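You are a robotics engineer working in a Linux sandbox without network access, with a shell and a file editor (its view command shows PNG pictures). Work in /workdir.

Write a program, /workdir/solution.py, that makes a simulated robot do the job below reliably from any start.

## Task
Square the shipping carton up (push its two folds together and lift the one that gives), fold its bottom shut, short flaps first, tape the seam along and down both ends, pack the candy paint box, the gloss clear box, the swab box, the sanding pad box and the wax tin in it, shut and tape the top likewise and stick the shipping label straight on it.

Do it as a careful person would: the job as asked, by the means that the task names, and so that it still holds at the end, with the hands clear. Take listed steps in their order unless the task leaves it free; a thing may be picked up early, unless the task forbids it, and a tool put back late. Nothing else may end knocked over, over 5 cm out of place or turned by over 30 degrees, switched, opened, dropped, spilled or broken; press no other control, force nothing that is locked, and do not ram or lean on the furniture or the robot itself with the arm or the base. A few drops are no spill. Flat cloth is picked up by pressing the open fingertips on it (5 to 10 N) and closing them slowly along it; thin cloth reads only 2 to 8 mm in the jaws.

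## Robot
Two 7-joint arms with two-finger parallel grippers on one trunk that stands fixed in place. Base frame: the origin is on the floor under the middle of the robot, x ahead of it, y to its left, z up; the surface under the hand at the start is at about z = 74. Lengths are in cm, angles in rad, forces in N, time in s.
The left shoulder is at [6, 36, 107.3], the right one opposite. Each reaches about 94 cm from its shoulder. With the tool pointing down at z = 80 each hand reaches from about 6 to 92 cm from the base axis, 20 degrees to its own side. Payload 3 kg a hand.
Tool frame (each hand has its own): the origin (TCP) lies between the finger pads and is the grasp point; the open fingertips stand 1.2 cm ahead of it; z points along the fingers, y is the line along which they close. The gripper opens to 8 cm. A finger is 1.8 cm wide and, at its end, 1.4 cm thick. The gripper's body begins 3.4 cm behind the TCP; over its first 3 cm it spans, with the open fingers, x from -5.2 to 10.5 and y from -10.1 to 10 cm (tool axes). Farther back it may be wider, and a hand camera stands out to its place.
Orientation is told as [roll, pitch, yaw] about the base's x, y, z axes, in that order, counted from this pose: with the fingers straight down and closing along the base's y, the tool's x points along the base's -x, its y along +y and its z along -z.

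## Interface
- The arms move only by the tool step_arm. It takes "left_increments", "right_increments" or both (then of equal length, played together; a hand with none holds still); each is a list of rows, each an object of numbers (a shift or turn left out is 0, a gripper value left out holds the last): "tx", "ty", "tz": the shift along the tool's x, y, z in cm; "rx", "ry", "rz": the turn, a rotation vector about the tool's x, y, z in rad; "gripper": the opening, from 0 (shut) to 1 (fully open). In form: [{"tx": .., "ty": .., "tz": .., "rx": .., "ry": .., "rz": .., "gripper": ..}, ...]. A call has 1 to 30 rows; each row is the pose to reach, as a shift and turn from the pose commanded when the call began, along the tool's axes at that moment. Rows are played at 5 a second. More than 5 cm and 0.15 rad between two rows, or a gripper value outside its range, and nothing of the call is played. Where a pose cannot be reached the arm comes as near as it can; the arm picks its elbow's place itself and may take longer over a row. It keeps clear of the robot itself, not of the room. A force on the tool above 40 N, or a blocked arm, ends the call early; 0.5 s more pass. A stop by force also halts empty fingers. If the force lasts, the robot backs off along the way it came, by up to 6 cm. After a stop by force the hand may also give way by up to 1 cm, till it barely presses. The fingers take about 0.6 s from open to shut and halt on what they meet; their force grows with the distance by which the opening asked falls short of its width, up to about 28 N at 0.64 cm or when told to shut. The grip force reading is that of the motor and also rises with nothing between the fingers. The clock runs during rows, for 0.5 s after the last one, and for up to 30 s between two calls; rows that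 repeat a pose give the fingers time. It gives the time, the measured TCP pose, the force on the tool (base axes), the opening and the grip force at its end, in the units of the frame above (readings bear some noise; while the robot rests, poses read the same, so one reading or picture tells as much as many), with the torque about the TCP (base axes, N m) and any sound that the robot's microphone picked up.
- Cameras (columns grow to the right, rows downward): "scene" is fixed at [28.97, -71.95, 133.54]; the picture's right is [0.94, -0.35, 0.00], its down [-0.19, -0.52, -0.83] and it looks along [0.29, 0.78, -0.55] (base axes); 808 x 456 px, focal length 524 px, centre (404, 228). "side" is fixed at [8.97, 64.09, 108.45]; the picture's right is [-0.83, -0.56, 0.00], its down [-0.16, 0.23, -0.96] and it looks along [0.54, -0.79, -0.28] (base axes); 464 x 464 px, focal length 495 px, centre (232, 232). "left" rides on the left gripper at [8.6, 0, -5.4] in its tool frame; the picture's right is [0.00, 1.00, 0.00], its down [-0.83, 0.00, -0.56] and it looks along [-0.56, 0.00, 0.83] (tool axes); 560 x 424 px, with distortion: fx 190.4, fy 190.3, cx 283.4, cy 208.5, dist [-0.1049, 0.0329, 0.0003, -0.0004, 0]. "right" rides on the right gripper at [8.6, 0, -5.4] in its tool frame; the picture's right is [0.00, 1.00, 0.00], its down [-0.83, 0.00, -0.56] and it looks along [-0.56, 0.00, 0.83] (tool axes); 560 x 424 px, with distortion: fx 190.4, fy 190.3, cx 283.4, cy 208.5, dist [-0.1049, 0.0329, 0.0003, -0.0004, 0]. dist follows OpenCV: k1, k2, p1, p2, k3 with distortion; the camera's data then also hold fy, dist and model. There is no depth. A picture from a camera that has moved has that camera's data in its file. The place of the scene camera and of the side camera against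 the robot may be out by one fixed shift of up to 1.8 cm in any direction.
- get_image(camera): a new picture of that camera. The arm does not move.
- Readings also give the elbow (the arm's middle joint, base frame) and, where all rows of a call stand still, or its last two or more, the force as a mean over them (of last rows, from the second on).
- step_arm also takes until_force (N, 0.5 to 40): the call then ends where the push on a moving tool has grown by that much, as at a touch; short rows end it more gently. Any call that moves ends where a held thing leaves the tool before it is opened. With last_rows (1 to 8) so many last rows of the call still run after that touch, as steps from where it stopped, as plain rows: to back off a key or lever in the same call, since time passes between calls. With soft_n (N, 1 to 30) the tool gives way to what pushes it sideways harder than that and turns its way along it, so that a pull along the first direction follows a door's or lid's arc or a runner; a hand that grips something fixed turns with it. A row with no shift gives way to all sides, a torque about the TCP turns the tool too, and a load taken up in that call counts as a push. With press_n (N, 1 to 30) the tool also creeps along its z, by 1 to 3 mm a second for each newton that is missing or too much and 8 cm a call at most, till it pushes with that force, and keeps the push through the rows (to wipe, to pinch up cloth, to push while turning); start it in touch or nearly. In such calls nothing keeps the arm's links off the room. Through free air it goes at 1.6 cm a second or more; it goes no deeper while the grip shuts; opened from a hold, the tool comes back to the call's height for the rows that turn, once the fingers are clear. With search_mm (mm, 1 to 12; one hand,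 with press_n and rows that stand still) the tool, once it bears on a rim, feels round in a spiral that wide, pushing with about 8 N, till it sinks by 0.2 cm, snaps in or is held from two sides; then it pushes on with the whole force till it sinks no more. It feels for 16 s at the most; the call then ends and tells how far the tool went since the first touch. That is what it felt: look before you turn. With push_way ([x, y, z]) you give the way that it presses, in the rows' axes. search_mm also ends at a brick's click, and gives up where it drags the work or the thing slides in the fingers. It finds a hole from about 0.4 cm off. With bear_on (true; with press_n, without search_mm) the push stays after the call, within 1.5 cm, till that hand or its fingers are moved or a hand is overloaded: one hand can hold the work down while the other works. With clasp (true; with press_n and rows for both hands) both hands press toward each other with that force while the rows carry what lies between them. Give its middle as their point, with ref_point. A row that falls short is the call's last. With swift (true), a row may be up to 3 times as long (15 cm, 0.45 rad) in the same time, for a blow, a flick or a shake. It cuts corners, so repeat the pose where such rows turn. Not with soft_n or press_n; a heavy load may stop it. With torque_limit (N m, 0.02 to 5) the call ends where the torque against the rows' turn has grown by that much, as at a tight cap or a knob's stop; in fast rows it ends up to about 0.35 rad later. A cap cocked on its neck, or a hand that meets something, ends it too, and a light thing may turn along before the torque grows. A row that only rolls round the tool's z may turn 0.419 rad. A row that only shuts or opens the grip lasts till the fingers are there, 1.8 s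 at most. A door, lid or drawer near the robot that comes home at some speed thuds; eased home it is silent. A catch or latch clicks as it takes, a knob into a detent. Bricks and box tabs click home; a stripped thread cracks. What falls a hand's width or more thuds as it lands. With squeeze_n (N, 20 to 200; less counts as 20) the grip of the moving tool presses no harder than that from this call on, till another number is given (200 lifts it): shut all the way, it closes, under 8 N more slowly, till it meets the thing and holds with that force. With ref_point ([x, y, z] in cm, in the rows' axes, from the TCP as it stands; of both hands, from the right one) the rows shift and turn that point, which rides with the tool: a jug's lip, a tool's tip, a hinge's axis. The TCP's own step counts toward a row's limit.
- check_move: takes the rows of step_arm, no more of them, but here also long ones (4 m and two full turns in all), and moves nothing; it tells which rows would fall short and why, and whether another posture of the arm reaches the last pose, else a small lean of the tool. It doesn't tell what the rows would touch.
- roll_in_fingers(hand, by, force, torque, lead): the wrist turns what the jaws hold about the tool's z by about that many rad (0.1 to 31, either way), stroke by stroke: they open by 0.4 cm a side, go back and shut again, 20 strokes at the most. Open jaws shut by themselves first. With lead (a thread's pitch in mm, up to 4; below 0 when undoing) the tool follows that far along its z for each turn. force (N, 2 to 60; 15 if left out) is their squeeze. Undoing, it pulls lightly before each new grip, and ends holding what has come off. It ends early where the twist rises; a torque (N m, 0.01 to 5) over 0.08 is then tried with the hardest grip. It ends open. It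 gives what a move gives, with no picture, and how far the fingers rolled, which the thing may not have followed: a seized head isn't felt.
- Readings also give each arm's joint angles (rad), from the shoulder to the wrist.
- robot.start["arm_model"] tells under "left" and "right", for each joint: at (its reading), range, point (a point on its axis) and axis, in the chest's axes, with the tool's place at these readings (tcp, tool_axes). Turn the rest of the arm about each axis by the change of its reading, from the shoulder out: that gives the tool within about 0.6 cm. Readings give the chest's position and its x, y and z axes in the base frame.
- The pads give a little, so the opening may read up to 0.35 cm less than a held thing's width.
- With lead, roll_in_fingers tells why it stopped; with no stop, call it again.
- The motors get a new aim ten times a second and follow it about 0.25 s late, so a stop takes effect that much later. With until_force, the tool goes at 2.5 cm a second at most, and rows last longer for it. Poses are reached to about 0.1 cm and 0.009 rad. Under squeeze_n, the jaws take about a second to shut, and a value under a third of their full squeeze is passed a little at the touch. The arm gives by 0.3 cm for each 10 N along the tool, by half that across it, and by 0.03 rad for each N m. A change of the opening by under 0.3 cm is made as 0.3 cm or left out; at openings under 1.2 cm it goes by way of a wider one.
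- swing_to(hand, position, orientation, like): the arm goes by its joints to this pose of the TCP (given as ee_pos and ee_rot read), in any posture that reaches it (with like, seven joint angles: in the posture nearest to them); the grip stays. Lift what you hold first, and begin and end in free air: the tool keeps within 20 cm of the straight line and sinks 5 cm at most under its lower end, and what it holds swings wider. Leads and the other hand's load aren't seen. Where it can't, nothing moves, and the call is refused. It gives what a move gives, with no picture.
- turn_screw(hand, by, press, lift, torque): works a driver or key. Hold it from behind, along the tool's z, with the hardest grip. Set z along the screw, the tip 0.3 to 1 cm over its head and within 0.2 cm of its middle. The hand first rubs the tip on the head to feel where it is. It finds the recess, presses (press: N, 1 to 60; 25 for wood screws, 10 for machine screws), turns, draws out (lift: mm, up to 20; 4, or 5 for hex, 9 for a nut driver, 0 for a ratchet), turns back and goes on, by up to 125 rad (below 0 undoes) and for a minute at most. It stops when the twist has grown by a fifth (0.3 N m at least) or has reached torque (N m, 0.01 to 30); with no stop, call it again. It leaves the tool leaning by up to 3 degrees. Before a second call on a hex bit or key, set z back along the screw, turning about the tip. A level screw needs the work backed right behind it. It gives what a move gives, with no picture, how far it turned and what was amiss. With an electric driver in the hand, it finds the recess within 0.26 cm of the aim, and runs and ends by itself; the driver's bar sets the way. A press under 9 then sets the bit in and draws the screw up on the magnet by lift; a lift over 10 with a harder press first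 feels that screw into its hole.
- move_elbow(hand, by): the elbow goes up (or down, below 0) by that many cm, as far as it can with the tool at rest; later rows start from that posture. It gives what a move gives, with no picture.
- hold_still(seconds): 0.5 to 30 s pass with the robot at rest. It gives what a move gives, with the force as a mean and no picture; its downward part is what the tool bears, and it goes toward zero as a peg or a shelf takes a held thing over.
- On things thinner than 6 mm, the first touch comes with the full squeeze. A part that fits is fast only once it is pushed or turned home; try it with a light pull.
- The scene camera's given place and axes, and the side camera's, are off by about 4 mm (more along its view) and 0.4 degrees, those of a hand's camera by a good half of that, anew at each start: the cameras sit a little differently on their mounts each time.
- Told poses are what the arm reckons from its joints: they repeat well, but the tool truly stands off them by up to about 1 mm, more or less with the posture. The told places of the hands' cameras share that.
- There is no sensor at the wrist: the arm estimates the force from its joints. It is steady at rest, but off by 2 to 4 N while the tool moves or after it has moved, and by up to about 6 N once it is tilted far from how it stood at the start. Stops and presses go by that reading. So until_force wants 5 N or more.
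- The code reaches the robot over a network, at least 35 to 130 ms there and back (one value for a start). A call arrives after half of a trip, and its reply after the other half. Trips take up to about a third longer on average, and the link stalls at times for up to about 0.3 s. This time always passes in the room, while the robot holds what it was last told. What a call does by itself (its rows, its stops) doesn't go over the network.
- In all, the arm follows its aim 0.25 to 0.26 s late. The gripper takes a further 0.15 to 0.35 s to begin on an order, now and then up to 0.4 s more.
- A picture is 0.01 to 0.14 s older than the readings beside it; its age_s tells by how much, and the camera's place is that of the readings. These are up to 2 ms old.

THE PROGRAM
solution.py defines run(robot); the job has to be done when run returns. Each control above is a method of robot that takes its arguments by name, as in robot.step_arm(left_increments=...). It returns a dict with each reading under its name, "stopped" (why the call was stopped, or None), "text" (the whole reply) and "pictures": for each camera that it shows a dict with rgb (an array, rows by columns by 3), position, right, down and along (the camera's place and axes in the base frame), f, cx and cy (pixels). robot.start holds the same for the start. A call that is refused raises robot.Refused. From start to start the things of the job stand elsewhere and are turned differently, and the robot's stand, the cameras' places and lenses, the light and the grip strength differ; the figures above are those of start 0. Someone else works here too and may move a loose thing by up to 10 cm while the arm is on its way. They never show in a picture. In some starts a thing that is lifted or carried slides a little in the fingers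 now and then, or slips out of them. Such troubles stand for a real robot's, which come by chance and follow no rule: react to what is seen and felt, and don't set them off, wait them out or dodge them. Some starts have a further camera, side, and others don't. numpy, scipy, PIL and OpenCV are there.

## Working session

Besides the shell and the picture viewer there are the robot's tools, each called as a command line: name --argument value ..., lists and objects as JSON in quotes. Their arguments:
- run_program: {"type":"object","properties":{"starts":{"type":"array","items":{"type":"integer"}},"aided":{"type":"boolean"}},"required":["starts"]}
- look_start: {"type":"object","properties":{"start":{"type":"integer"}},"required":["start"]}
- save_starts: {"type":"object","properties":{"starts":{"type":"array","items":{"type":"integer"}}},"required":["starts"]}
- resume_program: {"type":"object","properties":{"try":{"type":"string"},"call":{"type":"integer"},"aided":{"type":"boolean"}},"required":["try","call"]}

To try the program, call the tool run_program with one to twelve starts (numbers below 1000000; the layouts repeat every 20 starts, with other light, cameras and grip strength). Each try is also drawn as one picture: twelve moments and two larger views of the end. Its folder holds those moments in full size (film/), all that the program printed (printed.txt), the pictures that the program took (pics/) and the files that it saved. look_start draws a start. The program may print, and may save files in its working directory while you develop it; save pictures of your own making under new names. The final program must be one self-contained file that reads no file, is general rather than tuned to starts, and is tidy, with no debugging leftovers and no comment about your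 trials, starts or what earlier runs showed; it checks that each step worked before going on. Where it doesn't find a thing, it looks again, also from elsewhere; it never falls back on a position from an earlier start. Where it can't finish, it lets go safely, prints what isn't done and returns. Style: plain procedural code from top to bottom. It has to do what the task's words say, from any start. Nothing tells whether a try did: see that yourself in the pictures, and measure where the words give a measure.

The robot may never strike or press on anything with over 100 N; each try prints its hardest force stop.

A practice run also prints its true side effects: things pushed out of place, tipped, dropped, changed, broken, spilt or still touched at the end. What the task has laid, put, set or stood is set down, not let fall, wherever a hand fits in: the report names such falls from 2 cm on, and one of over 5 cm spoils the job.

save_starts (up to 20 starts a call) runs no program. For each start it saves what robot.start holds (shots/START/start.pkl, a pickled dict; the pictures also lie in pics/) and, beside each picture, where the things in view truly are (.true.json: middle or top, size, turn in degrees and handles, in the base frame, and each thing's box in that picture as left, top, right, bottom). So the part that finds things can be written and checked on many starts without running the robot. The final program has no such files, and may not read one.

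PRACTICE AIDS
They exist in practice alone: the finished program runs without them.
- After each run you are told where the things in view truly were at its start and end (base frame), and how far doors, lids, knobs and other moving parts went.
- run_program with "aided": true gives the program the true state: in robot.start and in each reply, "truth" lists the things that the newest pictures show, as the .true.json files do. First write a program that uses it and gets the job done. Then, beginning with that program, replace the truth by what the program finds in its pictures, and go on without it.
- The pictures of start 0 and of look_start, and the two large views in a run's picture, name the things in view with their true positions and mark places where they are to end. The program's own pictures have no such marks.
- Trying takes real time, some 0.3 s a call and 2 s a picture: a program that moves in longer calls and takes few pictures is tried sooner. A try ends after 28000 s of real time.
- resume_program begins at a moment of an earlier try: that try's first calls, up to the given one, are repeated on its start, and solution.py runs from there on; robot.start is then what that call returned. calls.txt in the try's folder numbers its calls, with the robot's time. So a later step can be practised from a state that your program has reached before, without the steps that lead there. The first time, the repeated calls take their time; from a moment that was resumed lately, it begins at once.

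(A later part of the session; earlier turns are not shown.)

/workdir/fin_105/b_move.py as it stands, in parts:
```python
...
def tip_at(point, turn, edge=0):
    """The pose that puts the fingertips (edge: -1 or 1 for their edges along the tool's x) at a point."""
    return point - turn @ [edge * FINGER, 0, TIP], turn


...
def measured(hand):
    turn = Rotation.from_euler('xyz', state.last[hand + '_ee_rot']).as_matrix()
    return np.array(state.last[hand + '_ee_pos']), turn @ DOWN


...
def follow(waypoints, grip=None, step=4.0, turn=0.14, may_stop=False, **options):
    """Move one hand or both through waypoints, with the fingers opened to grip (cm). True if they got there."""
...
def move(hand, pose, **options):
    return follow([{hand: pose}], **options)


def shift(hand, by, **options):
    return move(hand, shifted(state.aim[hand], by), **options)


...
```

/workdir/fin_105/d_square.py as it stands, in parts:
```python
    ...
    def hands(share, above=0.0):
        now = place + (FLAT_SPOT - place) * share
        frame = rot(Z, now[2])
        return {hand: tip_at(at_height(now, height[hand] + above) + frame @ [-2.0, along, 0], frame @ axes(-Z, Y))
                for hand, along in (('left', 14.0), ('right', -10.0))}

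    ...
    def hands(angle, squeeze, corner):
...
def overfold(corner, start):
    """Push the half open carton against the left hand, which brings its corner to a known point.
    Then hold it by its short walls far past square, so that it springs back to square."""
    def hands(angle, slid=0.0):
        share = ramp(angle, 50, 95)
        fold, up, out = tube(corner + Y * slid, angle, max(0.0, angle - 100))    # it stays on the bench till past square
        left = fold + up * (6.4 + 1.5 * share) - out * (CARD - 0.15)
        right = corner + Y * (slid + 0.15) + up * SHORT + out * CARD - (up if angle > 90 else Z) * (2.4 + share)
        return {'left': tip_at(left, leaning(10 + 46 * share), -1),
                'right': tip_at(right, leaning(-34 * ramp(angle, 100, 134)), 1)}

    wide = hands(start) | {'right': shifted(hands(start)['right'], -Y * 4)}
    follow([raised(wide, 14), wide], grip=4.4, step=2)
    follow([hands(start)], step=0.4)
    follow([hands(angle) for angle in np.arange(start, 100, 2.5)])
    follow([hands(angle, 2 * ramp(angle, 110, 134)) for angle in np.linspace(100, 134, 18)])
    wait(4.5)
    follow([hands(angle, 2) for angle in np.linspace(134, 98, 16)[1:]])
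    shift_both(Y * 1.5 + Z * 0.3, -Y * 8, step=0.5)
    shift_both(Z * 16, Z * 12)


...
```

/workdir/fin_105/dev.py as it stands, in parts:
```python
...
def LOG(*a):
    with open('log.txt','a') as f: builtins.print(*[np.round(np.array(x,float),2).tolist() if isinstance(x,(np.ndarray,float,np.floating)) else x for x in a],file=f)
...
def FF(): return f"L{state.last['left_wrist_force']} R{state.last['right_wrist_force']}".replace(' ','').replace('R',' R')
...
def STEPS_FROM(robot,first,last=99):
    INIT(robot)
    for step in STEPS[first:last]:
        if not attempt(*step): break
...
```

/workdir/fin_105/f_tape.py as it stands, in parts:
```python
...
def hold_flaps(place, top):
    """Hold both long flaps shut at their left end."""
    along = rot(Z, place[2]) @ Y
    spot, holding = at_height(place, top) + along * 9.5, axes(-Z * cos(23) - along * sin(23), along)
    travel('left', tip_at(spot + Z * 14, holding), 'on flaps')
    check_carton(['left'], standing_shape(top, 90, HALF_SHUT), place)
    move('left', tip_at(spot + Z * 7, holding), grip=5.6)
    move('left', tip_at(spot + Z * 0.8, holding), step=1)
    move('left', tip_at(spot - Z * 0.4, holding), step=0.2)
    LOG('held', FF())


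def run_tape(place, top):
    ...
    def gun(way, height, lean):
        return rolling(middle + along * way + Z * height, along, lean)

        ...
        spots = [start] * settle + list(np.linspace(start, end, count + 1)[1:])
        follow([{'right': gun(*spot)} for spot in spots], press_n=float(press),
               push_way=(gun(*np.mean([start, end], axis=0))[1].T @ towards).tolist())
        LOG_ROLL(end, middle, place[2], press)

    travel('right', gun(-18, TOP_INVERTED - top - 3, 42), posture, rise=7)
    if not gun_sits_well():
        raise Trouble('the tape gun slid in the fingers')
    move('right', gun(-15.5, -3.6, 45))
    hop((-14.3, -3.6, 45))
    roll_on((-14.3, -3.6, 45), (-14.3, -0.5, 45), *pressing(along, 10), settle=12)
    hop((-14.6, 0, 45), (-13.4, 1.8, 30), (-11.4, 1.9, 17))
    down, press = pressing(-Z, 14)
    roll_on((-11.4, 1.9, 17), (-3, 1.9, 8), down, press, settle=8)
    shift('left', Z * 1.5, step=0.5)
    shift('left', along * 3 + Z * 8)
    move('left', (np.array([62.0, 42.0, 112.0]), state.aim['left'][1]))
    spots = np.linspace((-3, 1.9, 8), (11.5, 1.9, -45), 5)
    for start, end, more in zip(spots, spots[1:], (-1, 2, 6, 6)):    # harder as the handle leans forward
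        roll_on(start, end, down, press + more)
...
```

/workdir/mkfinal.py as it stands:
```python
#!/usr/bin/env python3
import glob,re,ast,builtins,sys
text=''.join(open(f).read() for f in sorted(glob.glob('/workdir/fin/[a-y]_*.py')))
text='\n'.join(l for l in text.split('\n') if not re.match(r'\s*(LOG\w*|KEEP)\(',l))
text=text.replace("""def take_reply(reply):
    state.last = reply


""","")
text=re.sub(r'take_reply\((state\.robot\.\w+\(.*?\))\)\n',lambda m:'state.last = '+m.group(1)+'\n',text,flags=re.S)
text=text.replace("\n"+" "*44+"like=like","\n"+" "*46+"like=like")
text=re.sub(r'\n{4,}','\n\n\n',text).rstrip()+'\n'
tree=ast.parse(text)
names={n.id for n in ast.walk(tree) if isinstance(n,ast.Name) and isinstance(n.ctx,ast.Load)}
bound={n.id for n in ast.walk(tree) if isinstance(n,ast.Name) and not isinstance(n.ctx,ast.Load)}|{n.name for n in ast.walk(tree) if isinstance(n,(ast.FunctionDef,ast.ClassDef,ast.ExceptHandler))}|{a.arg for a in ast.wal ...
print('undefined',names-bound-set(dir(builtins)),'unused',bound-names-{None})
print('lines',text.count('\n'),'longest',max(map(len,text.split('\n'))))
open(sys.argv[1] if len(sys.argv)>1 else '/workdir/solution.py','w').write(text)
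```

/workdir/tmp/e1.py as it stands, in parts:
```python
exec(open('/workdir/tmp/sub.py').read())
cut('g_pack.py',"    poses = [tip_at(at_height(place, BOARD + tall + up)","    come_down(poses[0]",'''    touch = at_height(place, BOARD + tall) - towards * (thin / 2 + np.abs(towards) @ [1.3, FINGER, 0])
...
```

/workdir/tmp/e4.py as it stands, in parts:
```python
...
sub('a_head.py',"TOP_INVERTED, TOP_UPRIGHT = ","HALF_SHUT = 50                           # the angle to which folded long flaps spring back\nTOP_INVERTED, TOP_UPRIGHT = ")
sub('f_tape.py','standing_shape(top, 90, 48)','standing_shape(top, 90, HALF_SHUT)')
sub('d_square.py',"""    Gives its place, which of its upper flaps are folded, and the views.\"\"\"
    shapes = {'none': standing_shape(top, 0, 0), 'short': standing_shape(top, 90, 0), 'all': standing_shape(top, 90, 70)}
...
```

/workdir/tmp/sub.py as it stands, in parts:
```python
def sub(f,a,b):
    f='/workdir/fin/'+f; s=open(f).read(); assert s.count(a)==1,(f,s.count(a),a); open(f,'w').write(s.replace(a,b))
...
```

```bash
cd /workdir && python3 - <<'EOF'
exec(open('/workdir/tmp/sub.py').read())
sub('d_square.py',"""    follow([hands(angle, 2) for angle in np.linspace(134, 98, 16)[1:]])
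""","""    follow([hands(angle, 2) for angle in np.linspace(134, 104, 14)[1:]])    # the left camera stays above the goods
    LOG('back', FF(), measured('left')[0])
""")
sub('f_tape.py','''    """Hold both long flaps shut at their left end."""''','''    """Hold both long flaps almost shut at their left end."""''')
sub('f_tape.py',"""    move('left', tip_at(spot - Z * 0.4, holding), step=0.2)
    LOG('held', FF())
""","""    LOG('rest', FF())
""")
sub('f_tape.py',"""    move('right', gun(-15.5, -3.6, 45))
""","""    move('right', gun(-15.5, -3.6, 45))
    shift('left', -Z * 1.2, step=0.2)
    LOG('held', FF())
""")
EOF
cat > fin/t2.py <<'EOF'
def main(robot):
    STEPS_FROM(robot, 0, 4)
EOF
./mk2.sh t2; tail -12 fin/dev.py; cat sum.py | head -30
```

```text
def STEPS_FROM(robot,first,last=99):
    INIT(robot)
    for step in STEPS[first:last]:
        if not attempt(*step): break
main=JOB=run
def run(robot):
    try: main(robot)
    except Exception as e: LOG_TROUBLE(e); LOG(traceback.format_exc()[-600:])
    LOG('## end',state.last['time_s'])
def LOG_MATCH(colour,d,q):
    import sys
    if sys._getframe(2).f_code.co_name in ('grip','take_label'): LOG(' match',colour,np.round(d,1),round(float(q),2))
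#!/usr/bin/env python3
# short digest of the last N runs
import sys,glob,re,os
n=int(sys.argv[1]) if len(sys.argv)>1 else 1
runs=sorted(glob.glob('/workdir/runs/*'),key=lambda d:(int(d.split('/')[-1].split('_')[0]),d))[-n:]
num=lambda s:[float(x) for x in re.findall(r'-?\d+\.?\d*(?:e-?\d+)?',s)]
for d in runs:
    print('==',d.split('/')[-1]); step=''; shown=''
    if not os.path.exists(d+'/log.txt'): print(open(d+'/printed.txt').read()[-900:]); continue
    def P(s):
        global shown
        print((f'[{step}] ' if shown!=step else '  ')+s.strip().replace(', ',',')[:int(os.environ.get('W',170))]); shown=step
    L=open(d+'/log.txt').read().split('\n')
    for k,l in enumerate(L):
        if l.startswith('## '):
            heard=l.split('call')[-1].strip() if 'call' in l else ''
            if re.sub('snap|rip|[, ]','',heard): P('heard '+heard)
            step=re.sub(r'the ','',l[3:].split(' call')[0])
            if l.startswith('## end'): print('  '+l)
        elif l.startswith('EXC'): P('EXC '+' < '.join(x.split(':')[0].strip() for x in l[4:].split(' < '))+' '+l[l.find('Trouble(',l.rfind(' < ')):][-110:] if 'Trouble' in l else l[-200:])
        elif l.startswith('!! refused'):
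            if ' 1 [' not in l and ' 0.9 [' not in l: P(l)
        elif l.startswith('!!'):
            if 'row 18 (right' not in l: P(l.split('; the commanded')[0].replace('the force on the tool changed by as much as was asked','touch'))
        elif re.match(r' v\d+ .* q ',l):
            q=sorted(num(l.split(' q ')[1].split('err')[0].split('[')[0].replace('.','0.').replace('00.','0.')),reverse=True)
            e=num(l.split('err')[1].split(']')[0]) if 'err' in l else [0,0,0]
            lim=.33 if 'carton' in l else .45
            if q[0]<lim or max(abs(e[0]),abs(e[1]))>(1.3 if 'carton' in l else .95) or abs(e[2])>2.2: P(l)
        elif l.startswith('hub'):
```

run_program --starts '[69,51,67,63]' --aided true

```text
start 69: the program ran to its end; ended at 561 s after 241 calls; force stops 0; side effects: none; picture: runs/113_start69/film.png
truly, at the start (base frame, cm): shipping carton middle [44.2, -4.5, 74.2], turned -88.0 degrees; candy paint box middle [38.6, 24.5, 76.7], turned 2.0 degrees; shipping carton inside top [39.7, -4.7, 82.8], turned -88.0 degrees; gloss clear box middle [54.6, 25.1, 76.7], turned 2.0 degrees; swab box middle [37.4, 14.4, 75.9], turned 2.0 degrees; sanding pad box middle [48.7, 14.8, 76.3], turned 2.0 degrees; wax tin middle [59.1, 15.2, 76.1], turned -88.0 degrees; shipping label middle [69.8, -27.4, 81.5], turned -103.0 degrees; goods board middle [47.8, 19.3, 74.4], turned -88.0 degrees; shipping carton left top flap middle [53.0, -0.7, 74.9], turned to 0.0 degrees (shut 90.0, open 0.0); shipping carton back top flap middle [54.1, -21.2, 75.2], turned to 0.0 degrees (shut 90.0, open 0.0); shipping carton left wall middle [44.0, -1.0, 74.9], turned to 2.0 degrees (shut 90.0, open 0.0); carton leaflet middle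 [82.8, 5.1, 87.3], turned -97.0 degrees; shipping carton front top flap middle [53.5, -4.2, 74.2], turned to 0.0 degrees (shut 90.0, open 0.0); shipping carton back wall middle [44.8, -21.5, 75.2], turned to 178.0 degrees (shut 90.0, open 0.0); label feeder middle [72.3, -28.0, 77.7], turned -103.0 degrees
truly, at the end (base frame, cm): shipping carton middle [42.6, -12.0, 87.6], turned -78.0 degrees; candy paint box middle [38.6, 24.5, 76.7], turned 2.0 degrees; shipping carton inside top [51.1, -10.2, 92.1], turned -78.0 degrees; gloss clear box middle [54.6, 25.1, 76.7], turned 2.0 degrees; swab box middle [37.4, 14.4, 75.9], turned 2.0 degrees; sanding pad box middle [48.7, 14.8, 76.3], turned 2.0 degrees; wax tin middle [59.1, 15.2, 76.1], turned -88.0 degrees; shipping label middle [69.8, -27.4, 81.5], turned -103.0 degrees; shipping carton left bottom flap middle [49.4, -2.8, 92.3], turned to 90.3 degrees (shut 90.0, open 0.0); shipping carton right bottom flap middle [53.0, -18.2, 92.2], turned to 91.1 degrees (shut 90.0, open 0.0); shipping carton front bottom flap middle [46.8, -11.1, 92.7], turned to 90.2 degrees (shut 90.0, open 0.0); shipping carton back bottom flap middle [55.5, -9.9, 92.7], turned to 90.3 degrees (shut 90.0, open 0.0); shipping carton left wall middle [48.6, 1.4, 87.6], turned to 87.9 degrees (shut 90.0, open 0.0); shipping carton right wall middle [53.7, -22.4, 87.6], turned to 87.9 degrees (shut 90.0, open 0.0); shipping carton back wall middle [59.7, -9.0, 87.6], turned to 92.1 degrees (shut 90.0, open 0.0); shipping carton left top flap middle [48.6, 1.4, 78.7], turned to 0.0 degrees (shut 90.0, open 0.0)
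truly, parts that move: shipping carton left top flap turns from 90 (shut) to 0 (open) degrees: 0 at the start, 0 to 0 on the way, 0 at the end; shipping carton back top flap turns from 90 (shut) to 0 (open) degrees: 0 at the start, 0 to 0.6 on the way, 0.6 at the end; shipping carton left wall turns from 90 (shut) to 0 (open) degrees: 2 at the start, 2 to 135 on the way, 87.9 at the end; shipping carton front top flap turns from 90 (shut) to 0 (open) degrees: 0 at the start, 0 to 0.7 on the way, 0.4 at the end; shipping carton back wall turns from 90 (shut) to 0 (open) degrees: 178 at the start, 45 to 178 on the way, 92.1 at the end; shipping carton back bottom flap turns from 90 (shut) to 0 (open) degrees: 0 at the start, 0 to 90.3 on the way, 90.3 at the end; shipping carton left bottom flap turns from 90 (shut) to 0 (open) degrees: 0 at the start, 0 to 147.6 on the way, 90.3 at the end; shipping carton front bottom flap turns from 90 (shut) to 0 (open) degrees: 0 at the start, 0 to 90.3 on the way, 90.2 at the end

start 51: the program ran to its end; ended at 593 s after 252 calls; force stops 0; side effects: none; picture: runs/113_start51/film.png
truly, at the start (base frame, cm): shipping carton middle [45.3, -7.9, 74.2], turned -100.0 degrees; candy paint box middle [39.6, 23.3, 76.7], turned 8.0 degrees; shipping carton inside top [40.9, -7.1, 82.8], turned -100.0 degrees; gloss clear box middle [55.4, 25.5, 76.7], turned 8.0 degrees; swab box middle [39.5, 13.2, 75.9], turned 8.0 degrees; sanding pad box middle [50.7, 14.8, 76.3], turned 8.0 degrees; wax tin middle [61.0, 16.3, 76.1], turned -82.0 degrees; shipping label middle [68.3, -27.9, 81.5], turned -104.0 degrees; goods board middle [49.2, 19.1, 74.4], turned -82.0 degrees; shipping carton back top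 flap middle [51.5, -26.3, 75.2], turned to 0.0 degrees (shut 90.0, open 0.0); shipping carton front top flap middle [54.5, -9.6, 74.2], turned to 0.0 degrees (shut 90.0, open 0.0); label feeder middle [70.9, -28.5, 77.7], turned -104.0 degrees; shipping carton left top flap middle [54.8, -6.1, 74.9], turned to 0.0 degrees (shut 90.0, open 0.0); shipping carton right top flap middle [50.4, -29.7, 74.5], turned to -0.0 degrees (shut 90.0, open 0.0); shipping carton back wall middle [42.2, -24.6, 75.2], turned to 178.0 degrees (shut 90.0, open 0.0); shipping carton left wall middle [45.9, -4.4, 74.9], turned to 2.0 degrees (shut 90.0, open 0.0)
truly, at the end (base frame, cm): shipping carton middle [42.7, -11.7, 87.6], turned -79.0 degrees; candy paint box middle [39.6, 23.3, 76.7], turned 8.0 degrees; shipping carton inside top [51.3, -10.0, 92.1], turned -79.0 degrees; gloss clear box middle [55.4, 25.5, 76.7], turned 8.0 degrees; swab box middle [39.5, 13.2, 75.9], turned 8.0 degrees; sanding pad box middle [50.7, 14.8, 76.3], turned 8.0 degrees; wax tin middle [61.0, 16.3, 76.1], turned -82.0 degrees; shipping label middle [68.3, -27.9, 81.5], turned -104.0 degrees; shipping carton left bottom flap middle [49.7, -2.5, 92.3], turned to 90.0 degrees (shut 90.0, open 0.0); shipping carton right bottom flap middle [52.9, -17.9, 92.3], turned to 90.2 degrees (shut 90.0, open 0.0); shipping carton front bottom flap middle [47.0, -10.8, 92.7], turned to 90.2 degrees (shut 90.0, open 0.0); shipping carton back bottom flap middle [55.6, -9.6, 92.7], turned to 90.3 degrees (shut 90.0, open 0.0); shipping carton left wall middle [49.0, 1.7, 87.6], turned to 88.4 degrees (shut 90.0, open 0.0); shipping carton right wall middle [53.7, -22.2, 87.6], turned to 88.4 degrees (shut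 90.0, open 0.0); shipping carton back wall middle [59.9, -8.8, 87.6], turned to 91.6 degrees (shut 90.0, open 0.0); shipping carton left top flap middle [49.0, 1.7, 78.7], turned to 0.0 degrees (shut 90.0, open 0.0)
truly, parts that move: shipping carton back top flap turns from 90 (shut) to 0 (open) degrees: 0 at the start, 0 to 1.9 on the way, 1.9 at the end; shipping carton front top flap turns from 90 (shut) to 0 (open) degrees: 0 at the start, -0.1 to 1.2 on the way, 0.4 at the end; shipping carton left top flap turns from 90 (shut) to 0 (open) degrees: 0 at the start, 0 to 0 on the way, 0 at the end; shipping carton right top flap turns from 90 (shut) to 0 (open) degrees: -0 at the start, -0 to -0 on the way, -0 at the end; shipping carton back wall turns from 90 (shut) to 0 (open) degrees: 178 at the start, 45.1 to 178 on the way, 91.6 at the end; shipping carton left wall turns from 90 (shut) to 0 (open) degrees: 2 at the start, 2 to 134.9 on the way, 88.4 at the end; shipping carton right wall turns from 90 (shut) to 0 (open) degrees: 2 at the start, 2 to 134.9 on the way, 88.4 at the end; shipping carton right bottom flap turns from 90 (shut) to 0 (open) degrees: -0 at the start, -0 to 148.1 on the way, 90.2 at the end

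start 67: the program ran to its end; ended at 565 s after 240 calls; force stops 0; side effects: none; picture: runs/113_start67/film.png
truly, at the start (base frame, cm): shipping carton middle [47.8, -11.1, 74.2], turned -78.0 degrees; candy paint box middle [38.3, 24.1, 76.7], turned 3.0 degrees; shipping carton inside top [43.4, -12.0, 82.8], turned -78.0 degrees; gloss clear box middle [54.3, 25.0, 76.7], turned 3.0 degrees; swab box middle [37.4, 14.1, 75.9], turned 3.0 degrees; sanding pad box middle [48.7, 14.7, 76.3], turned 3.0 degrees; wax tin middle [59.0, 15.3, 76.1], turned -87.0 degrees; shipping label middle [68.6, -29.7, 81.5], turned -75.0 degrees; shipping carton back top flap middle [60.5, -25.7, 75.2], turned to 0.0 degrees (shut 90.0, open 0.0); shipping carton back wall middle [51.3, -27.7, 75.2], turned to 178.0 degrees (shut 90.0, open 0.0); goods board middle [47.6, 19.1, 74.4], turned -87.0 degrees; shipping carton right top flap middle [60.9, -29.2, 74.5], turned to -0.0 degrees (shut 90.0, open 0.0); shipping carton right wall middle [52.1, -31.1, 74.5], turned to 2.0 degrees (shut 90.0, open 0.0); label feeder middle [71.1, -29.0, 77.7], turned -75.0 degrees; carton leaflet middle [84.2, 4.4, 87.3], turned -85.0 degrees; shipping carton back bottom flap middle [42.1, -29.6, 75.2], turned to 0.0 degrees (shut 90.0, open 0.0)
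truly, at the end (base frame, cm): shipping carton middle [43.2, -12.0, 87.6], turned -77.0 degrees; candy paint box middle [38.3, 24.1, 76.7], turned 3.0 degrees; shipping carton inside top [51.6, -10.0, 92.1], turned -77.0 degrees; gloss clear box middle [54.3, 25.0, 76.7], turned 3.0 degrees; swab box middle [37.4, 14.1, 75.9], turned 3.0 degrees; sanding pad box middle [48.7, 14.7, 76.3], turned 3.0 degrees; wax tin middle [59.0, 15.3, 76.1], turned -87.0 degrees; shipping label middle [68.6, -29.7, 81.5], turned -75.0 degrees; shipping carton left bottom flap middle [49.8, -2.6, 92.3], turned to 90.1 degrees (shut 90.0, open 0.0); shipping carton right bottom flap middle [53.6, -17.9, 92.3], turned to 90.4 degrees (shut 90.0, open 0.0); shipping carton front bottom flap middle [47.4, -11.0, 92.7], turned to 90.3 degrees (shut 90.0, open 0.0); shipping carton back bottom flap middle [56.0, -9.5, 92.7], turned to 90.3 degrees (shut 90.0, open 0.0); shipping carton left wall middle [48.9, 1.6, 87.6], turned to 88.2 degrees (shut 90.0, open 0.0); shipping carton right wall middle [54.5, -22.1, 87.6], turned to 88.2 degrees (shut 90.0, open 0.0); shipping carton back wall middle [60.2, -8.5, 87.6], turned to 91.8 degrees (shut 90.0, open 0.0); shipping carton left top flap middle [48.9, 1.6, 78.7], turned to 0.0 degrees (shut 90.0, open 0.0)
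truly, parts that move: shipping carton back top flap turns from 90 (shut) to 0 (open) degrees: 0 at the start, 0 to 1.3 on the way, 1.3 at the end; shipping carton back wall turns from 90 (shut) to 0 (open) degrees: 178 at the start, 45 to 178 on the way, 91.8 at the end; shipping carton right top flap turns from 90 (shut) to 0 (open) degrees: -0 at the start, -0 to -0 on the way, -0 at the end; shipping carton right wall turns from 90 (shut) to 0 (open) degrees: 2 at the start, 2 to 135 on the way, 88.2 at the end; shipping carton back bottom flap turns from 90 (shut) to 0 (open) degrees: 0 at the start, 0 to 90.3 on the way, 90.3 at the end; shipping carton front top flap turns from 90 (shut) to 0 (open) degrees: 0 at the start, 0 to 0.8 on the way, 0.3 at the end; shipping carton right bottom flap turns from 90 (shut) to 0 (open) degrees: -0 at the start, -0 to 149.8 on the way, 90.4 at the end; shipping carton left bottom flap turns from 90 (shut) to 0 (open) degrees: 0 at the start, 0 to 147.4 on the way, 90.1 at the end

start 63: the program ran to its end; ended at 567 s after 241 calls; force stops 0; side effects: none; picture: runs/113_start63/film.png
truly, at the start (base frame, cm): shipping carton middle [46.2, -11.1, 74.2], turned -90.0 degrees; candy paint box middle [38.7, 23.3, 76.7], turned 7.0 degrees; shipping carton inside top [41.8, -11.1, 82.8], turned -90.0 degrees; gloss clear box middle [54.6, 25.4, 76.7], turned 7.0 degrees; swab box middle [38.5, 13.2, 75.9], turned 7.0 degrees; sanding pad box middle [49.7, 14.7, 76.3], turned 7.0 degrees; wax tin middle [60.0, 16.0, 76.1], turned -83.0 degrees; shipping label middle [67.9, -29.1, 81.5], turned -97.0 degrees; shipping carton back top flap middle [55.8, -28.0, 75.2], turned to 0.0 degrees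 (shut 90.0, open 0.0); shipping carton front top flap middle [55.6, -11.0, 74.2], turned to 0.0 degrees (shut 90.0, open 0.0); shipping carton left top flap middle [55.2, -7.5, 74.9], turned to 0.0 degrees (shut 90.0, open 0.0); shipping carton back wall middle [46.4, -28.1, 75.2], turned to 178.0 degrees (shut 90.0, open 0.0); shipping carton left wall middle [46.2, -7.6, 74.9], turned to 2.0 degrees (shut 90.0, open 0.0); label feeder middle [70.5, -29.4, 77.7], turned -97.0 degrees; shipping carton right wall middle [46.4, -31.6, 74.5], turned to 2.0 degrees (shut 90.0, open 0.0); goods board middle [48.3, 19.0, 74.4], turned -83.0 degrees
truly, at the end (base frame, cm): shipping carton middle [42.6, -12.1, 87.6], turned -78.0 degrees; candy paint box middle [38.7, 23.3, 76.7], turned 7.0 degrees; shipping carton inside top [51.1, -10.4, 92.1], turned -78.0 degrees; gloss clear box middle [54.6, 25.4, 76.7], turned 7.0 degrees; swab box middle [38.5, 13.2, 75.9], turned 7.0 degrees; sanding pad box middle [49.7, 14.7, 76.3], turned 7.0 degrees; wax tin middle [60.0, 16.0, 76.1], turned -83.0 degrees; shipping label middle [67.9, -29.1, 81.5], turned -97.0 degrees; shipping carton right bottom flap middle [52.8, -18.3, 92.3], turned to 90.3 degrees (shut 90.0, open 0.0); shipping carton left bottom flap middle [49.5, -2.9, 92.3], turned to 90.9 degrees (shut 90.0, open 0.0); shipping carton front bottom flap middle [46.8, -11.3, 92.7], turned to 90.3 degrees (shut 90.0, open 0.0); shipping carton back bottom flap middle [55.5, -10.0, 92.7], turned to 90.3 degrees (shut 90.0, open 0.0); shipping carton left wall middle [48.7, 1.3, 87.6], turned to 88.4 degrees (shut 90.0, open 0.0); shipping carton right wall middle [53.6, -22.5, 87.6], turned to 88.4 degrees (shut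 90.0, open 0.0); shipping carton back wall middle [59.7, -9.1, 87.6], turned to 91.6 degrees (shut 90.0, open 0.0); shipping carton left top flap middle [48.7, 1.3, 78.7], turned to 0.0 degrees (shut 90.0, open 0.0)
truly, parts that move: shipping carton back top flap turns from 90 (shut) to 0 (open) degrees: 0 at the start, 0 to 0.6 on the way, 0.5 at the end; shipping carton front top flap turns from 90 (shut) to 0 (open) degrees: 0 at the start, 0 to 1.3 on the way, 0.3 at the end; shipping carton left top flap turns from 90 (shut) to 0 (open) degrees: 0 at the start, 0 to 0 on the way, 0 at the end; shipping carton back wall turns from 90 (shut) to 0 (open) degrees: 178 at the start, 45.1 to 178 on the way, 91.6 at the end; shipping carton left wall turns from 90 (shut) to 0 (open) degrees: 2 at the start, 2 to 134.9 on the way, 88.4 at the end; shipping carton right wall turns from 90 (shut) to 0 (open) degrees: 2 at the start, 2 to 134.9 on the way, 88.4 at the end; shipping carton back bottom flap turns from 90 (shut) to 0 (open) degrees: 0 at the start, 0 to 90.3 on the way, 90.3 at the end; shipping carton right bottom flap turns from 90 (shut) to 0 (open) degrees: -0 at the start, -0 to 146 on the way, 90.3 at the end
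```

```bash
cd /workdir && grep -h -E "^(back|rest|held)" runs/113_*/log.txt | cut -c1-100; for r in runs/113_*; do awk '/^## square/{f=1} /^## fold/{f=0} f&&/carton/{printf "%s %s | ", $4, $5}' $r/log.txt | cut -c12-190; echo; done; W=150 ./sum.py 4
```

```text
back L[-3.1,-1.1,5.9] R[0.0,1.6,-0.3] [44.46, 1.15, 83.66]
rest L[-2.5,-1.8,11.9] R[0.3,-0.1,0.2]
held L[-2.8,-1.5,16.1] R[-1.3,1.9,-5.6]
back L[-2.7,-1.0,3.7] R[0.0,1.6,-1.0] [44.52, 1.31, 83.64]
rest L[-1.7,0.2,11.7] R[-0.6,1.2,-1.5]
held L[-1.3,-1.3,15.3] R[-1.4,0.3,-5.0]
back L[-0.4,1.7,0.5] R[0.4,-0.6,2.4] [44.7, 1.63, 83.71]
rest L[0.7,0.2,8.1] R[0.4,-0.7,2.3]
held L[-0.4,-0.7,13.9] R[1.1,3.3,-1.3]
back L[-0.2,0.9,0.4] R[0.4,0.1,0.7] [44.42, 1.61, 83.69]
rest L[-1.1,0.6,8.6] R[0.1,0.5,2.1]
held L[-0.7,-0.9,15.3] R[-0.4,0.5,-3.8]
 0 [43.7,-16.3,-10.7] | 0 [44.1,-15.2,-2.0] | 40 [44.6,-23.8,-0.5] | 90 [44.6,-16.7,-0.7] | lying [44.6,-16.7,-0.7] | (0, 0) | standing [51.0,-10.3,10.5] | 

 0 [46.3,-19.4,0.3] | 0 [44.7,-15.3,-0.2] | 40 [44.6,-23.7,-0.5] | 90 [44.8,-16.5,-0.6] | lying [44.9,-16.5,-0.6] | (0, 0) | standing [51.0,-10.2,10.1] | 

 0 [49.7,-19.0,12.4] | 0 [44.7,-15.2,-0.4] | 40 [44.8,-23.3,-0.2] | 90 [44.8,-16.4,-0.2] | lying [44.8,-16.4,-0.2] | (0, 0) | standing [51.0,-10.2,10.3] | 

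 0 [44.5,-12.9,2.0] | 0 [44.6,-14.9,-0.3] | 40 [44.5,-23.4,-0.2] | 90 [44.6,-16.5,-0.7] | lying [44.6,-16.5,-0.6] | (0, 0) | standing [51.0,-10.2,9.7] | 

== 113_start51
[square carton up 0.0] v6 the carton 40 [44.6,-23.8,-0.5] q .27 .32 .34 .47 .33 .31 .30 .29 .27 err [-0.0,1.4,-0.5] [39.2] bB=0 bT=-0 lB=0 lT=0 rB=0
[tape bottom 376.2] !! stopped in row 15 (right hand): the held thing left the tool
  ## end 593.0
  > 
== 113_start63
[square carton up 0.0] v6 the carton 40 [44.6,-23.7,-0.5] q .27 .31 .35 .46 .34 .32 .30 .30 .28 err [0.0,1.6,-0.5] [38.9] bB=0 bT=0 lB=0 lT=0 rB=-0
  ## end 566.6
  > 
== 113_start67
[square carton up 0.0] v6 the carton 40 [44.8,-23.3,-0.2] q .27 .32 .35 .48 .34 .32 .31 .30 .24 err [0.1,1.9,-0.2] [39.6] bB=0 bT=0 lB=0 lT=0 rB=0
  ## end 565.0
  > 
== 113_start69
[square carton up 0.0] v6 the carton 40 [44.5,-23.4,-0.2] q .26 .29 .34 .46 .33 .31 .30 .29 .23 err [0.1,1.5,-0.2] [39.7] bB=0 bT=0 lB=0 lT=0 rB=0 rT=-0
  ## end 560.8
  > 
```

```bash
cd /workdir && ./mkfinal.py && cp solution.py tmp/final_v3.py && diff tmp/final_v2.py solution.py
```

```text
undefined set() unused {'_', 'run'}
lines 1544 longest 126
713c713
<     follow([hands(angle, 2) for angle in np.linspace(134, 98, 16)[1:]])
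---
>     follow([hands(angle, 2) for angle in np.linspace(134, 104, 14)[1:]])    # the left camera stays above the goods
1155c1155
<     """Hold both long flaps shut at their left end."""
---
>     """Hold both long flaps almost shut at their left end."""
1162d1161
<     move('left', tip_at(spot - Z * 0.4, holding), step=0.2)
1191a1191
>     shift('left', -Z * 1.2, step=0.2)
```

run_program --starts '[80,81,82,83,84,85,86,87,88,89,90,91]'

```text
start 80: the program ran to its end; ended at 1388 s after 641 calls; force stops 0; side effects: none; picture: runs/114_start80/film.png
truly, at the start (base frame, cm): shipping carton middle [53.0, -6.8, 74.2], turned -113.0 degrees; candy paint box middle [42.0, 25.0, 76.7], turned 0.0 degrees; shipping carton inside top [48.9, -5.0, 82.8], turned -113.0 degrees; gloss clear box middle [58.0, 24.9, 76.7], turned 0.0 degrees; swab box middle [40.4, 15.0, 75.9], turned 0.0 degrees; sanding pad box middle [51.7, 15.0, 76.3], turned 0.0 degrees; wax tin middle [62.1, 14.9, 76.1], turned -90.0 degrees; shipping label middle [68.5, -29.9, 81.5], turned -95.0 degrees; goods board middle [51.0, 19.5, 74.4], turned -90.0 degrees; label feeder middle [71.1, -30.1, 77.7], turned -95.0 degrees; shipping carton back top flap middle [54.9, -26.1, 75.2], turned to 0.0 degrees (shut 90.0, open 0.0); shipping carton front top flap middle [61.7, -10.5, 74.2], turned to 0.0 degrees (shut 90.0, open 0.0); shipping carton right top flap middle [53.2, -29.1, 74.5], turned to -0.0 degrees (shut 90.0, open 0.0); shipping carton left top flap middle [62.7, -7.1, 74.9], turned to 0.0 degrees (shut 90.0, open 0.0); shipping carton back wall middle [46.3, -22.4, 75.2], turned to 178.0 degrees (shut 90.0, open 0.0); shipping carton right wall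 middle [44.9, -25.6, 74.5], turned to 2.0 degrees (shut 90.0, open 0.0)
truly, at the end (base frame, cm): shipping carton middle [58.5, -5.3, 79.2], turned -90.0 degrees; candy paint box middle [52.8, -3.1, 76.5], turned 1.0 degrees; shipping carton inside top [49.8, -5.3, 74.8], turned -90.0 degrees; gloss clear box middle [47.6, -7.6, 76.4], turned 1.0 degrees; swab box middle [54.1, -5.2, 79.5], turned -1.0 degrees; sanding pad box middle [45.3, -5.8, 79.9], turned -1.0 degrees; wax tin middle [52.8, -5.2, 81.9], turned -10.0 degrees; shipping label middle [45.8, -8.2, 84.5], turned 0.0 degrees; shipping carton right top flap middle [49.7, -13.4, 83.9], turned to 90.0 degrees (shut 90.0, open 0.0); shipping carton left top flap middle [50.0, 2.4, 83.9], turned to 89.9 degrees (shut 90.0, open 0.0); shipping carton back top flap middle [45.4, -5.7, 84.3], turned to 90.1 degrees (shut 90.0, open 0.0); shipping carton front top flap middle [54.2, -5.3, 84.3], turned to 90.2 degrees (shut 90.0, open 0.0); shipping carton right wall middle [49.7, -17.7, 79.2], turned to 88.4 degrees (shut 90.0, open 0.0); shipping carton left wall middle [49.9, 6.7, 79.2], turned to 88.4 degrees (shut 90.0, open 0.0); shipping carton back wall middle [41.1, -5.7, 79.2], turned to 91.6 degrees (shut 90.0, open 0.0); shipping carton right bottom flap middle [49.7, -13.4, 74.5], turned to 89.7 degrees (shut 90.0, open 0.0)
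truly, parts that move: shipping carton back top flap turns from 90 (shut) to 0 (open) degrees: 0 at the start, 0 to 90.3 on the way, 90.1 at the end; shipping carton front top flap turns from 90 (shut) to 0 (open) degrees: 0 at the start, 0 to 90.3 on the way, 90.2 at the end; shipping carton right top flap turns from 90 (shut) to 0 (open) degrees: -0 at the start, -0.6 to 148.3 on the way, 90 at the end; shipping carton left top flap turns from 90 (shut) to 0 (open) degrees: 0 at the start, 0 to 145.6 on the way, 89.9 at the end; shipping carton back wall turns from 90 (shut) to 0 (open) degrees: 178 at the start, 45.2 to 178 on the way, 91.6 at the end; shipping carton right wall turns from 90 (shut) to 0 (open) degrees: 2 at the start, 2 to 134.8 on the way, 88.4 at the end; shipping carton right bottom flap turns from 90 (shut) to 0 (open) degrees: -0 at the start, -0 to 146.2 on the way, 89.7 at the end; shipping carton left bottom flap turns from 90 (shut) to 0 (open) degrees: 0 at the start, 0 to 147.8 on the way, 89.7 at the end
The carton is packed, taped and labelled.

start 81: the program ran to its end; ended at 1413 s after 640 calls; force stops 1, the hardest at 40 N; side effects: none; picture: runs/114_start81/film.png
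truly, at the start (base frame, cm): shipping carton middle [43.8, -8.6, 74.2], turned -90.0 degrees; candy paint box middle [42.9, 25.0, 76.7], turned -1.0 degrees; shipping carton inside top [39.4, -8.6, 82.8], turned -90.0 degrees; gloss clear box middle [58.9, 24.6, 76.7], turned -1.0 degrees; swab box middle [41.1, 15.0, 75.9], turned -1.0 degrees; sanding pad box middle [52.4, 14.7, 76.3], turned -1.0 degrees; wax tin middle [62.8, 14.5, 76.1], turned -91.0 degrees; shipping label middle [71.5, -27.0, 81.5], turned -104.0 degrees; shipping carton back top flap middle [53.2, -25.5, 75.2], turned to 0.0 degrees (shut 90.0, open 0.0); shipping carton back wall middle [43.8, -25.5, 75.2], turned to 178.0 degrees (shut 90.0, open 0.0); shipping carton front top flap middle [53.2, -8.6, 74.2], turned to 0.0 degrees (shut 90.0, open 0.0); shipping carton right wall middle [43.8, -29.1, 74.5], turned to 2.0 degrees (shut 90.0, open 0.0); label feeder middle [74.0, -27.6, 77.7], turned -104.0 degrees; shipping carton left top flap middle [52.8, -5.0, 74.9], turned to 0.0 degrees (shut 90.0, open 0.0); red tape gun middle [50.5, -44.3, 76.9], turned -1.0 degrees; shipping carton left wall middle [43.8, -5.0, 74.9], turned to 2.0 degrees (shut 90.0, open 0.0)
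truly, at the end (base frame, cm): shipping carton middle [58.8, -5.2, 79.2], turned -91.0 degrees; candy paint box middle [52.8, -3.1, 76.5], turned 1.0 degrees; shipping carton inside top [50.1, -5.1, 74.8], turned -91.0 degrees; gloss clear box middle [47.8, -7.5, 76.5], turned 1.0 degrees; swab box middle [54.4, -5.1, 79.5], turned 0.0 degrees; sanding pad box middle [45.6, -5.8, 79.9], turned 0.0 degrees; wax tin middle [53.2, -5.2, 81.9], turned -12.0 degrees; shipping label middle [45.9, -8.2, 84.5], turned 0.0 degrees; shipping carton left top flap middle [50.3, 2.5, 83.9], turned to 89.9 degrees (shut 90.0, open 0.0); shipping carton right top flap middle [49.9, -13.3, 83.8], turned to 91.3 degrees (shut 90.0, open 0.0); shipping carton back top flap middle [45.7, -5.7, 84.3], turned to 90.1 degrees (shut 90.0, open 0.0); shipping carton front top flap middle [54.4, -5.1, 84.3], turned to 90.2 degrees (shut 90.0, open 0.0); shipping carton right wall middle [50.0, -17.6, 79.2], turned to 87.8 degrees (shut 90.0, open 0.0); shipping carton left wall middle [50.2, 6.8, 79.2], turned to 87.8 degrees (shut 90.0, open 0.0); shipping carton back wall middle [41.4, -5.6, 79.2], turned to 92.2 degrees (shut 90.0, open 0.0); shipping carton right bottom flap middle [49.9, -13.3, 74.5], turned to 89.7 degrees (shut 90.0, open 0.0)
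truly, parts that move: shipping carton back top flap turns from 90 (shut) to 0 (open) degrees: 0 at the start, -0.9 to 90.3 on the way, 90.1 at the end; shipping carton back wall turns from 90 (shut) to 0 (open) degrees: 178 at the start, 45.1 to 178 on the way, 92.2 at the end; shipping carton front top flap turns from 90 (shut) to 0 (open) degrees: 0 at the start, -0.8 to 90.3 on the way, 90.2 at the end; shipping carton right wall turns from 90 (shut) to 0 (open) degrees: 2 at the start, 2 to 134.9 on the way, 87.8 at the end; shipping carton left top flap turns from 90 (shut) to 0 (open) degrees: 0 at the start, 0 to 148.8 on the way, 89.9 at the end; shipping carton left wall turns from 90 (shut) to 0 (open) degrees: 2 at the start, 2 to 134.9 on the way, 87.8 at the end; shipping carton right bottom flap turns from 90 (shut) to 0 (open) degrees: -0 at the start, -0 to 149.6 on the way, 89.7 at the end; shipping carton back bottom flap turns from 90 (shut) to 0 (open) degrees: 0 at the start, 0 to 90.3 on the way, 90 at the end
The carton is packed, taped and labelled.

start 82: the program ran to its end; ended at 1395 s after 642 calls; force stops 0; side effects: none; picture: runs/114_start82/film.png
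truly, at the start (base frame, cm): shipping carton middle [45.4, -9.1, 74.2], turned -97.0 degrees; candy paint box middle [43.2, 26.9, 76.7], turned -11.0 degrees; shipping carton inside top [41.0, -8.6, 82.8], turned -97.0 degrees; gloss clear box middle [58.9, 23.8, 76.7], turned -11.0 degrees; swab box middle [39.8, 17.4, 75.9], turned -11.0 degrees; sanding pad box middle [50.9, 15.2, 76.3], turned -11.0 degrees; wax tin middle [61.1, 13.2, 76.1], turned -101.0 degrees; shipping label middle [69.0, -29.7, 81.5], turned -84.0 degrees; goods board middle [51.0, 19.8, 74.4], turned -101.0 degrees; shipping carton back top flap middle [52.7, -27.1, 75.2], turned to 0.0 degrees (shut 90.0, open 0.0); shipping carton back wall middle [43.4, -26.0, 75.2], turned to 178.0 degrees (shut 90.0, open 0.0); shipping carton right wall middle [43.0, -29.5, 74.5], turned to 2.0 degrees (shut 90.0, open 0.0); shipping carton front top flap middle [54.7, -10.2, 74.2], turned to 0.0 degrees (shut 90.0, open 0.0); shipping carton back bottom flap middle [34.1, -24.8, 75.2], turned to 0.0 degrees (shut 90.0, open 0.0); shipping carton left top flap middle [54.8, -6.7, 74.9], turned to 0.0 degrees (shut 90.0, open 0.0); shipping carton left wall middle [45.9, -5.6, 74.9], turned to 2.0 degrees (shut 90.0, open 0.0)
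truly, at the end (base frame, cm): shipping carton middle [58.8, -5.4, 79.2], turned -90.0 degrees; candy paint box middle [52.8, -3.2, 76.5], turned 1.0 degrees; shipping carton inside top [50.1, -5.4, 74.8], turned -90.0 degrees; gloss clear box middle [47.6, -7.6, 76.4], turned 1.0 degrees; swab box middle [54.3, -5.2, 79.5], turned 0.0 degrees; sanding pad box middle [45.3, -5.9, 79.9], turned -1.0 degrees; wax tin middle [53.1, -5.2, 81.9], turned -21.0 degrees; shipping label middle [45.9, -8.1, 84.5], turned 0.0 degrees; shipping carton right top flap middle [49.9, -13.5, 83.9], turned to 89.9 degrees (shut 90.0, open 0.0); shipping carton left top flap middle [50.3, 2.3, 83.9], turned to 89.9 degrees (shut 90.0, open 0.0); shipping carton back top flap middle [45.7, -5.8, 84.3], turned to 90.1 degrees (shut 90.0, open 0.0); shipping carton front top flap middle [54.5, -5.4, 84.3], turned to 90.2 degrees (shut 90.0, open 0.0); shipping carton right wall middle [50.0, -17.8, 79.2], turned to 88.4 degrees (shut 90.0, open 0.0); shipping carton left wall middle [50.2, 6.6, 79.2], turned to 88.4 degrees (shut 90.0, open 0.0); shipping carton back wall middle [41.4, -5.7, 79.2], turned to 91.6 degrees (shut 90.0, open 0.0); shipping carton right bottom flap middle [49.9, -13.5, 74.5], turned to 89.7 degrees (shut 90.0, open 0.0)
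truly, parts that move: shipping carton back top flap turns from 90 (shut) to 0 (open) degrees: 0 at the start, -0.2 to 90.3 on the way, 90.1 at the end; shipping carton back wall turns from 90 (shut) to 0 (open) degrees: 178 at the start, 45.3 to 178 on the way, 91.6 at the end; shipping carton right wall turns from 90 (shut) to 0 (open) degrees: 2 at the start, 2 to 134.7 on the way, 88.4 at the end; shipping carton front top flap turns from 90 (shut) to 0 (open) degrees: 0 at the start, -0.6 to 90.3 on the way, 90.2 at the end; shipping carton back bottom flap turns from 90 (shut) to 0 (open) degrees: 0 at the start, 0 to 90.3 on the way, 90 at the end; shipping carton left top flap turns from 90 (shut) to 0 (open) degrees: 0 at the start, 0 to 146.9 on the way, 89.9 at the end; shipping carton left wall turns from 90 (shut) to 0 (open) degrees: 2 at the start, 2 to 134.7 on the way, 88.4 at the end; shipping carton right bottom flap turns from 90 (shut) to 0 (open) degrees: -0 at the start, -0 to 149.3 on the way, 89.7 at the end
The carton is packed, taped and labelled.

start 83: the program ran to its end; ended at 1382 s after 640 calls; force stops 0; side effects: none; picture: runs/114_start83/film.png
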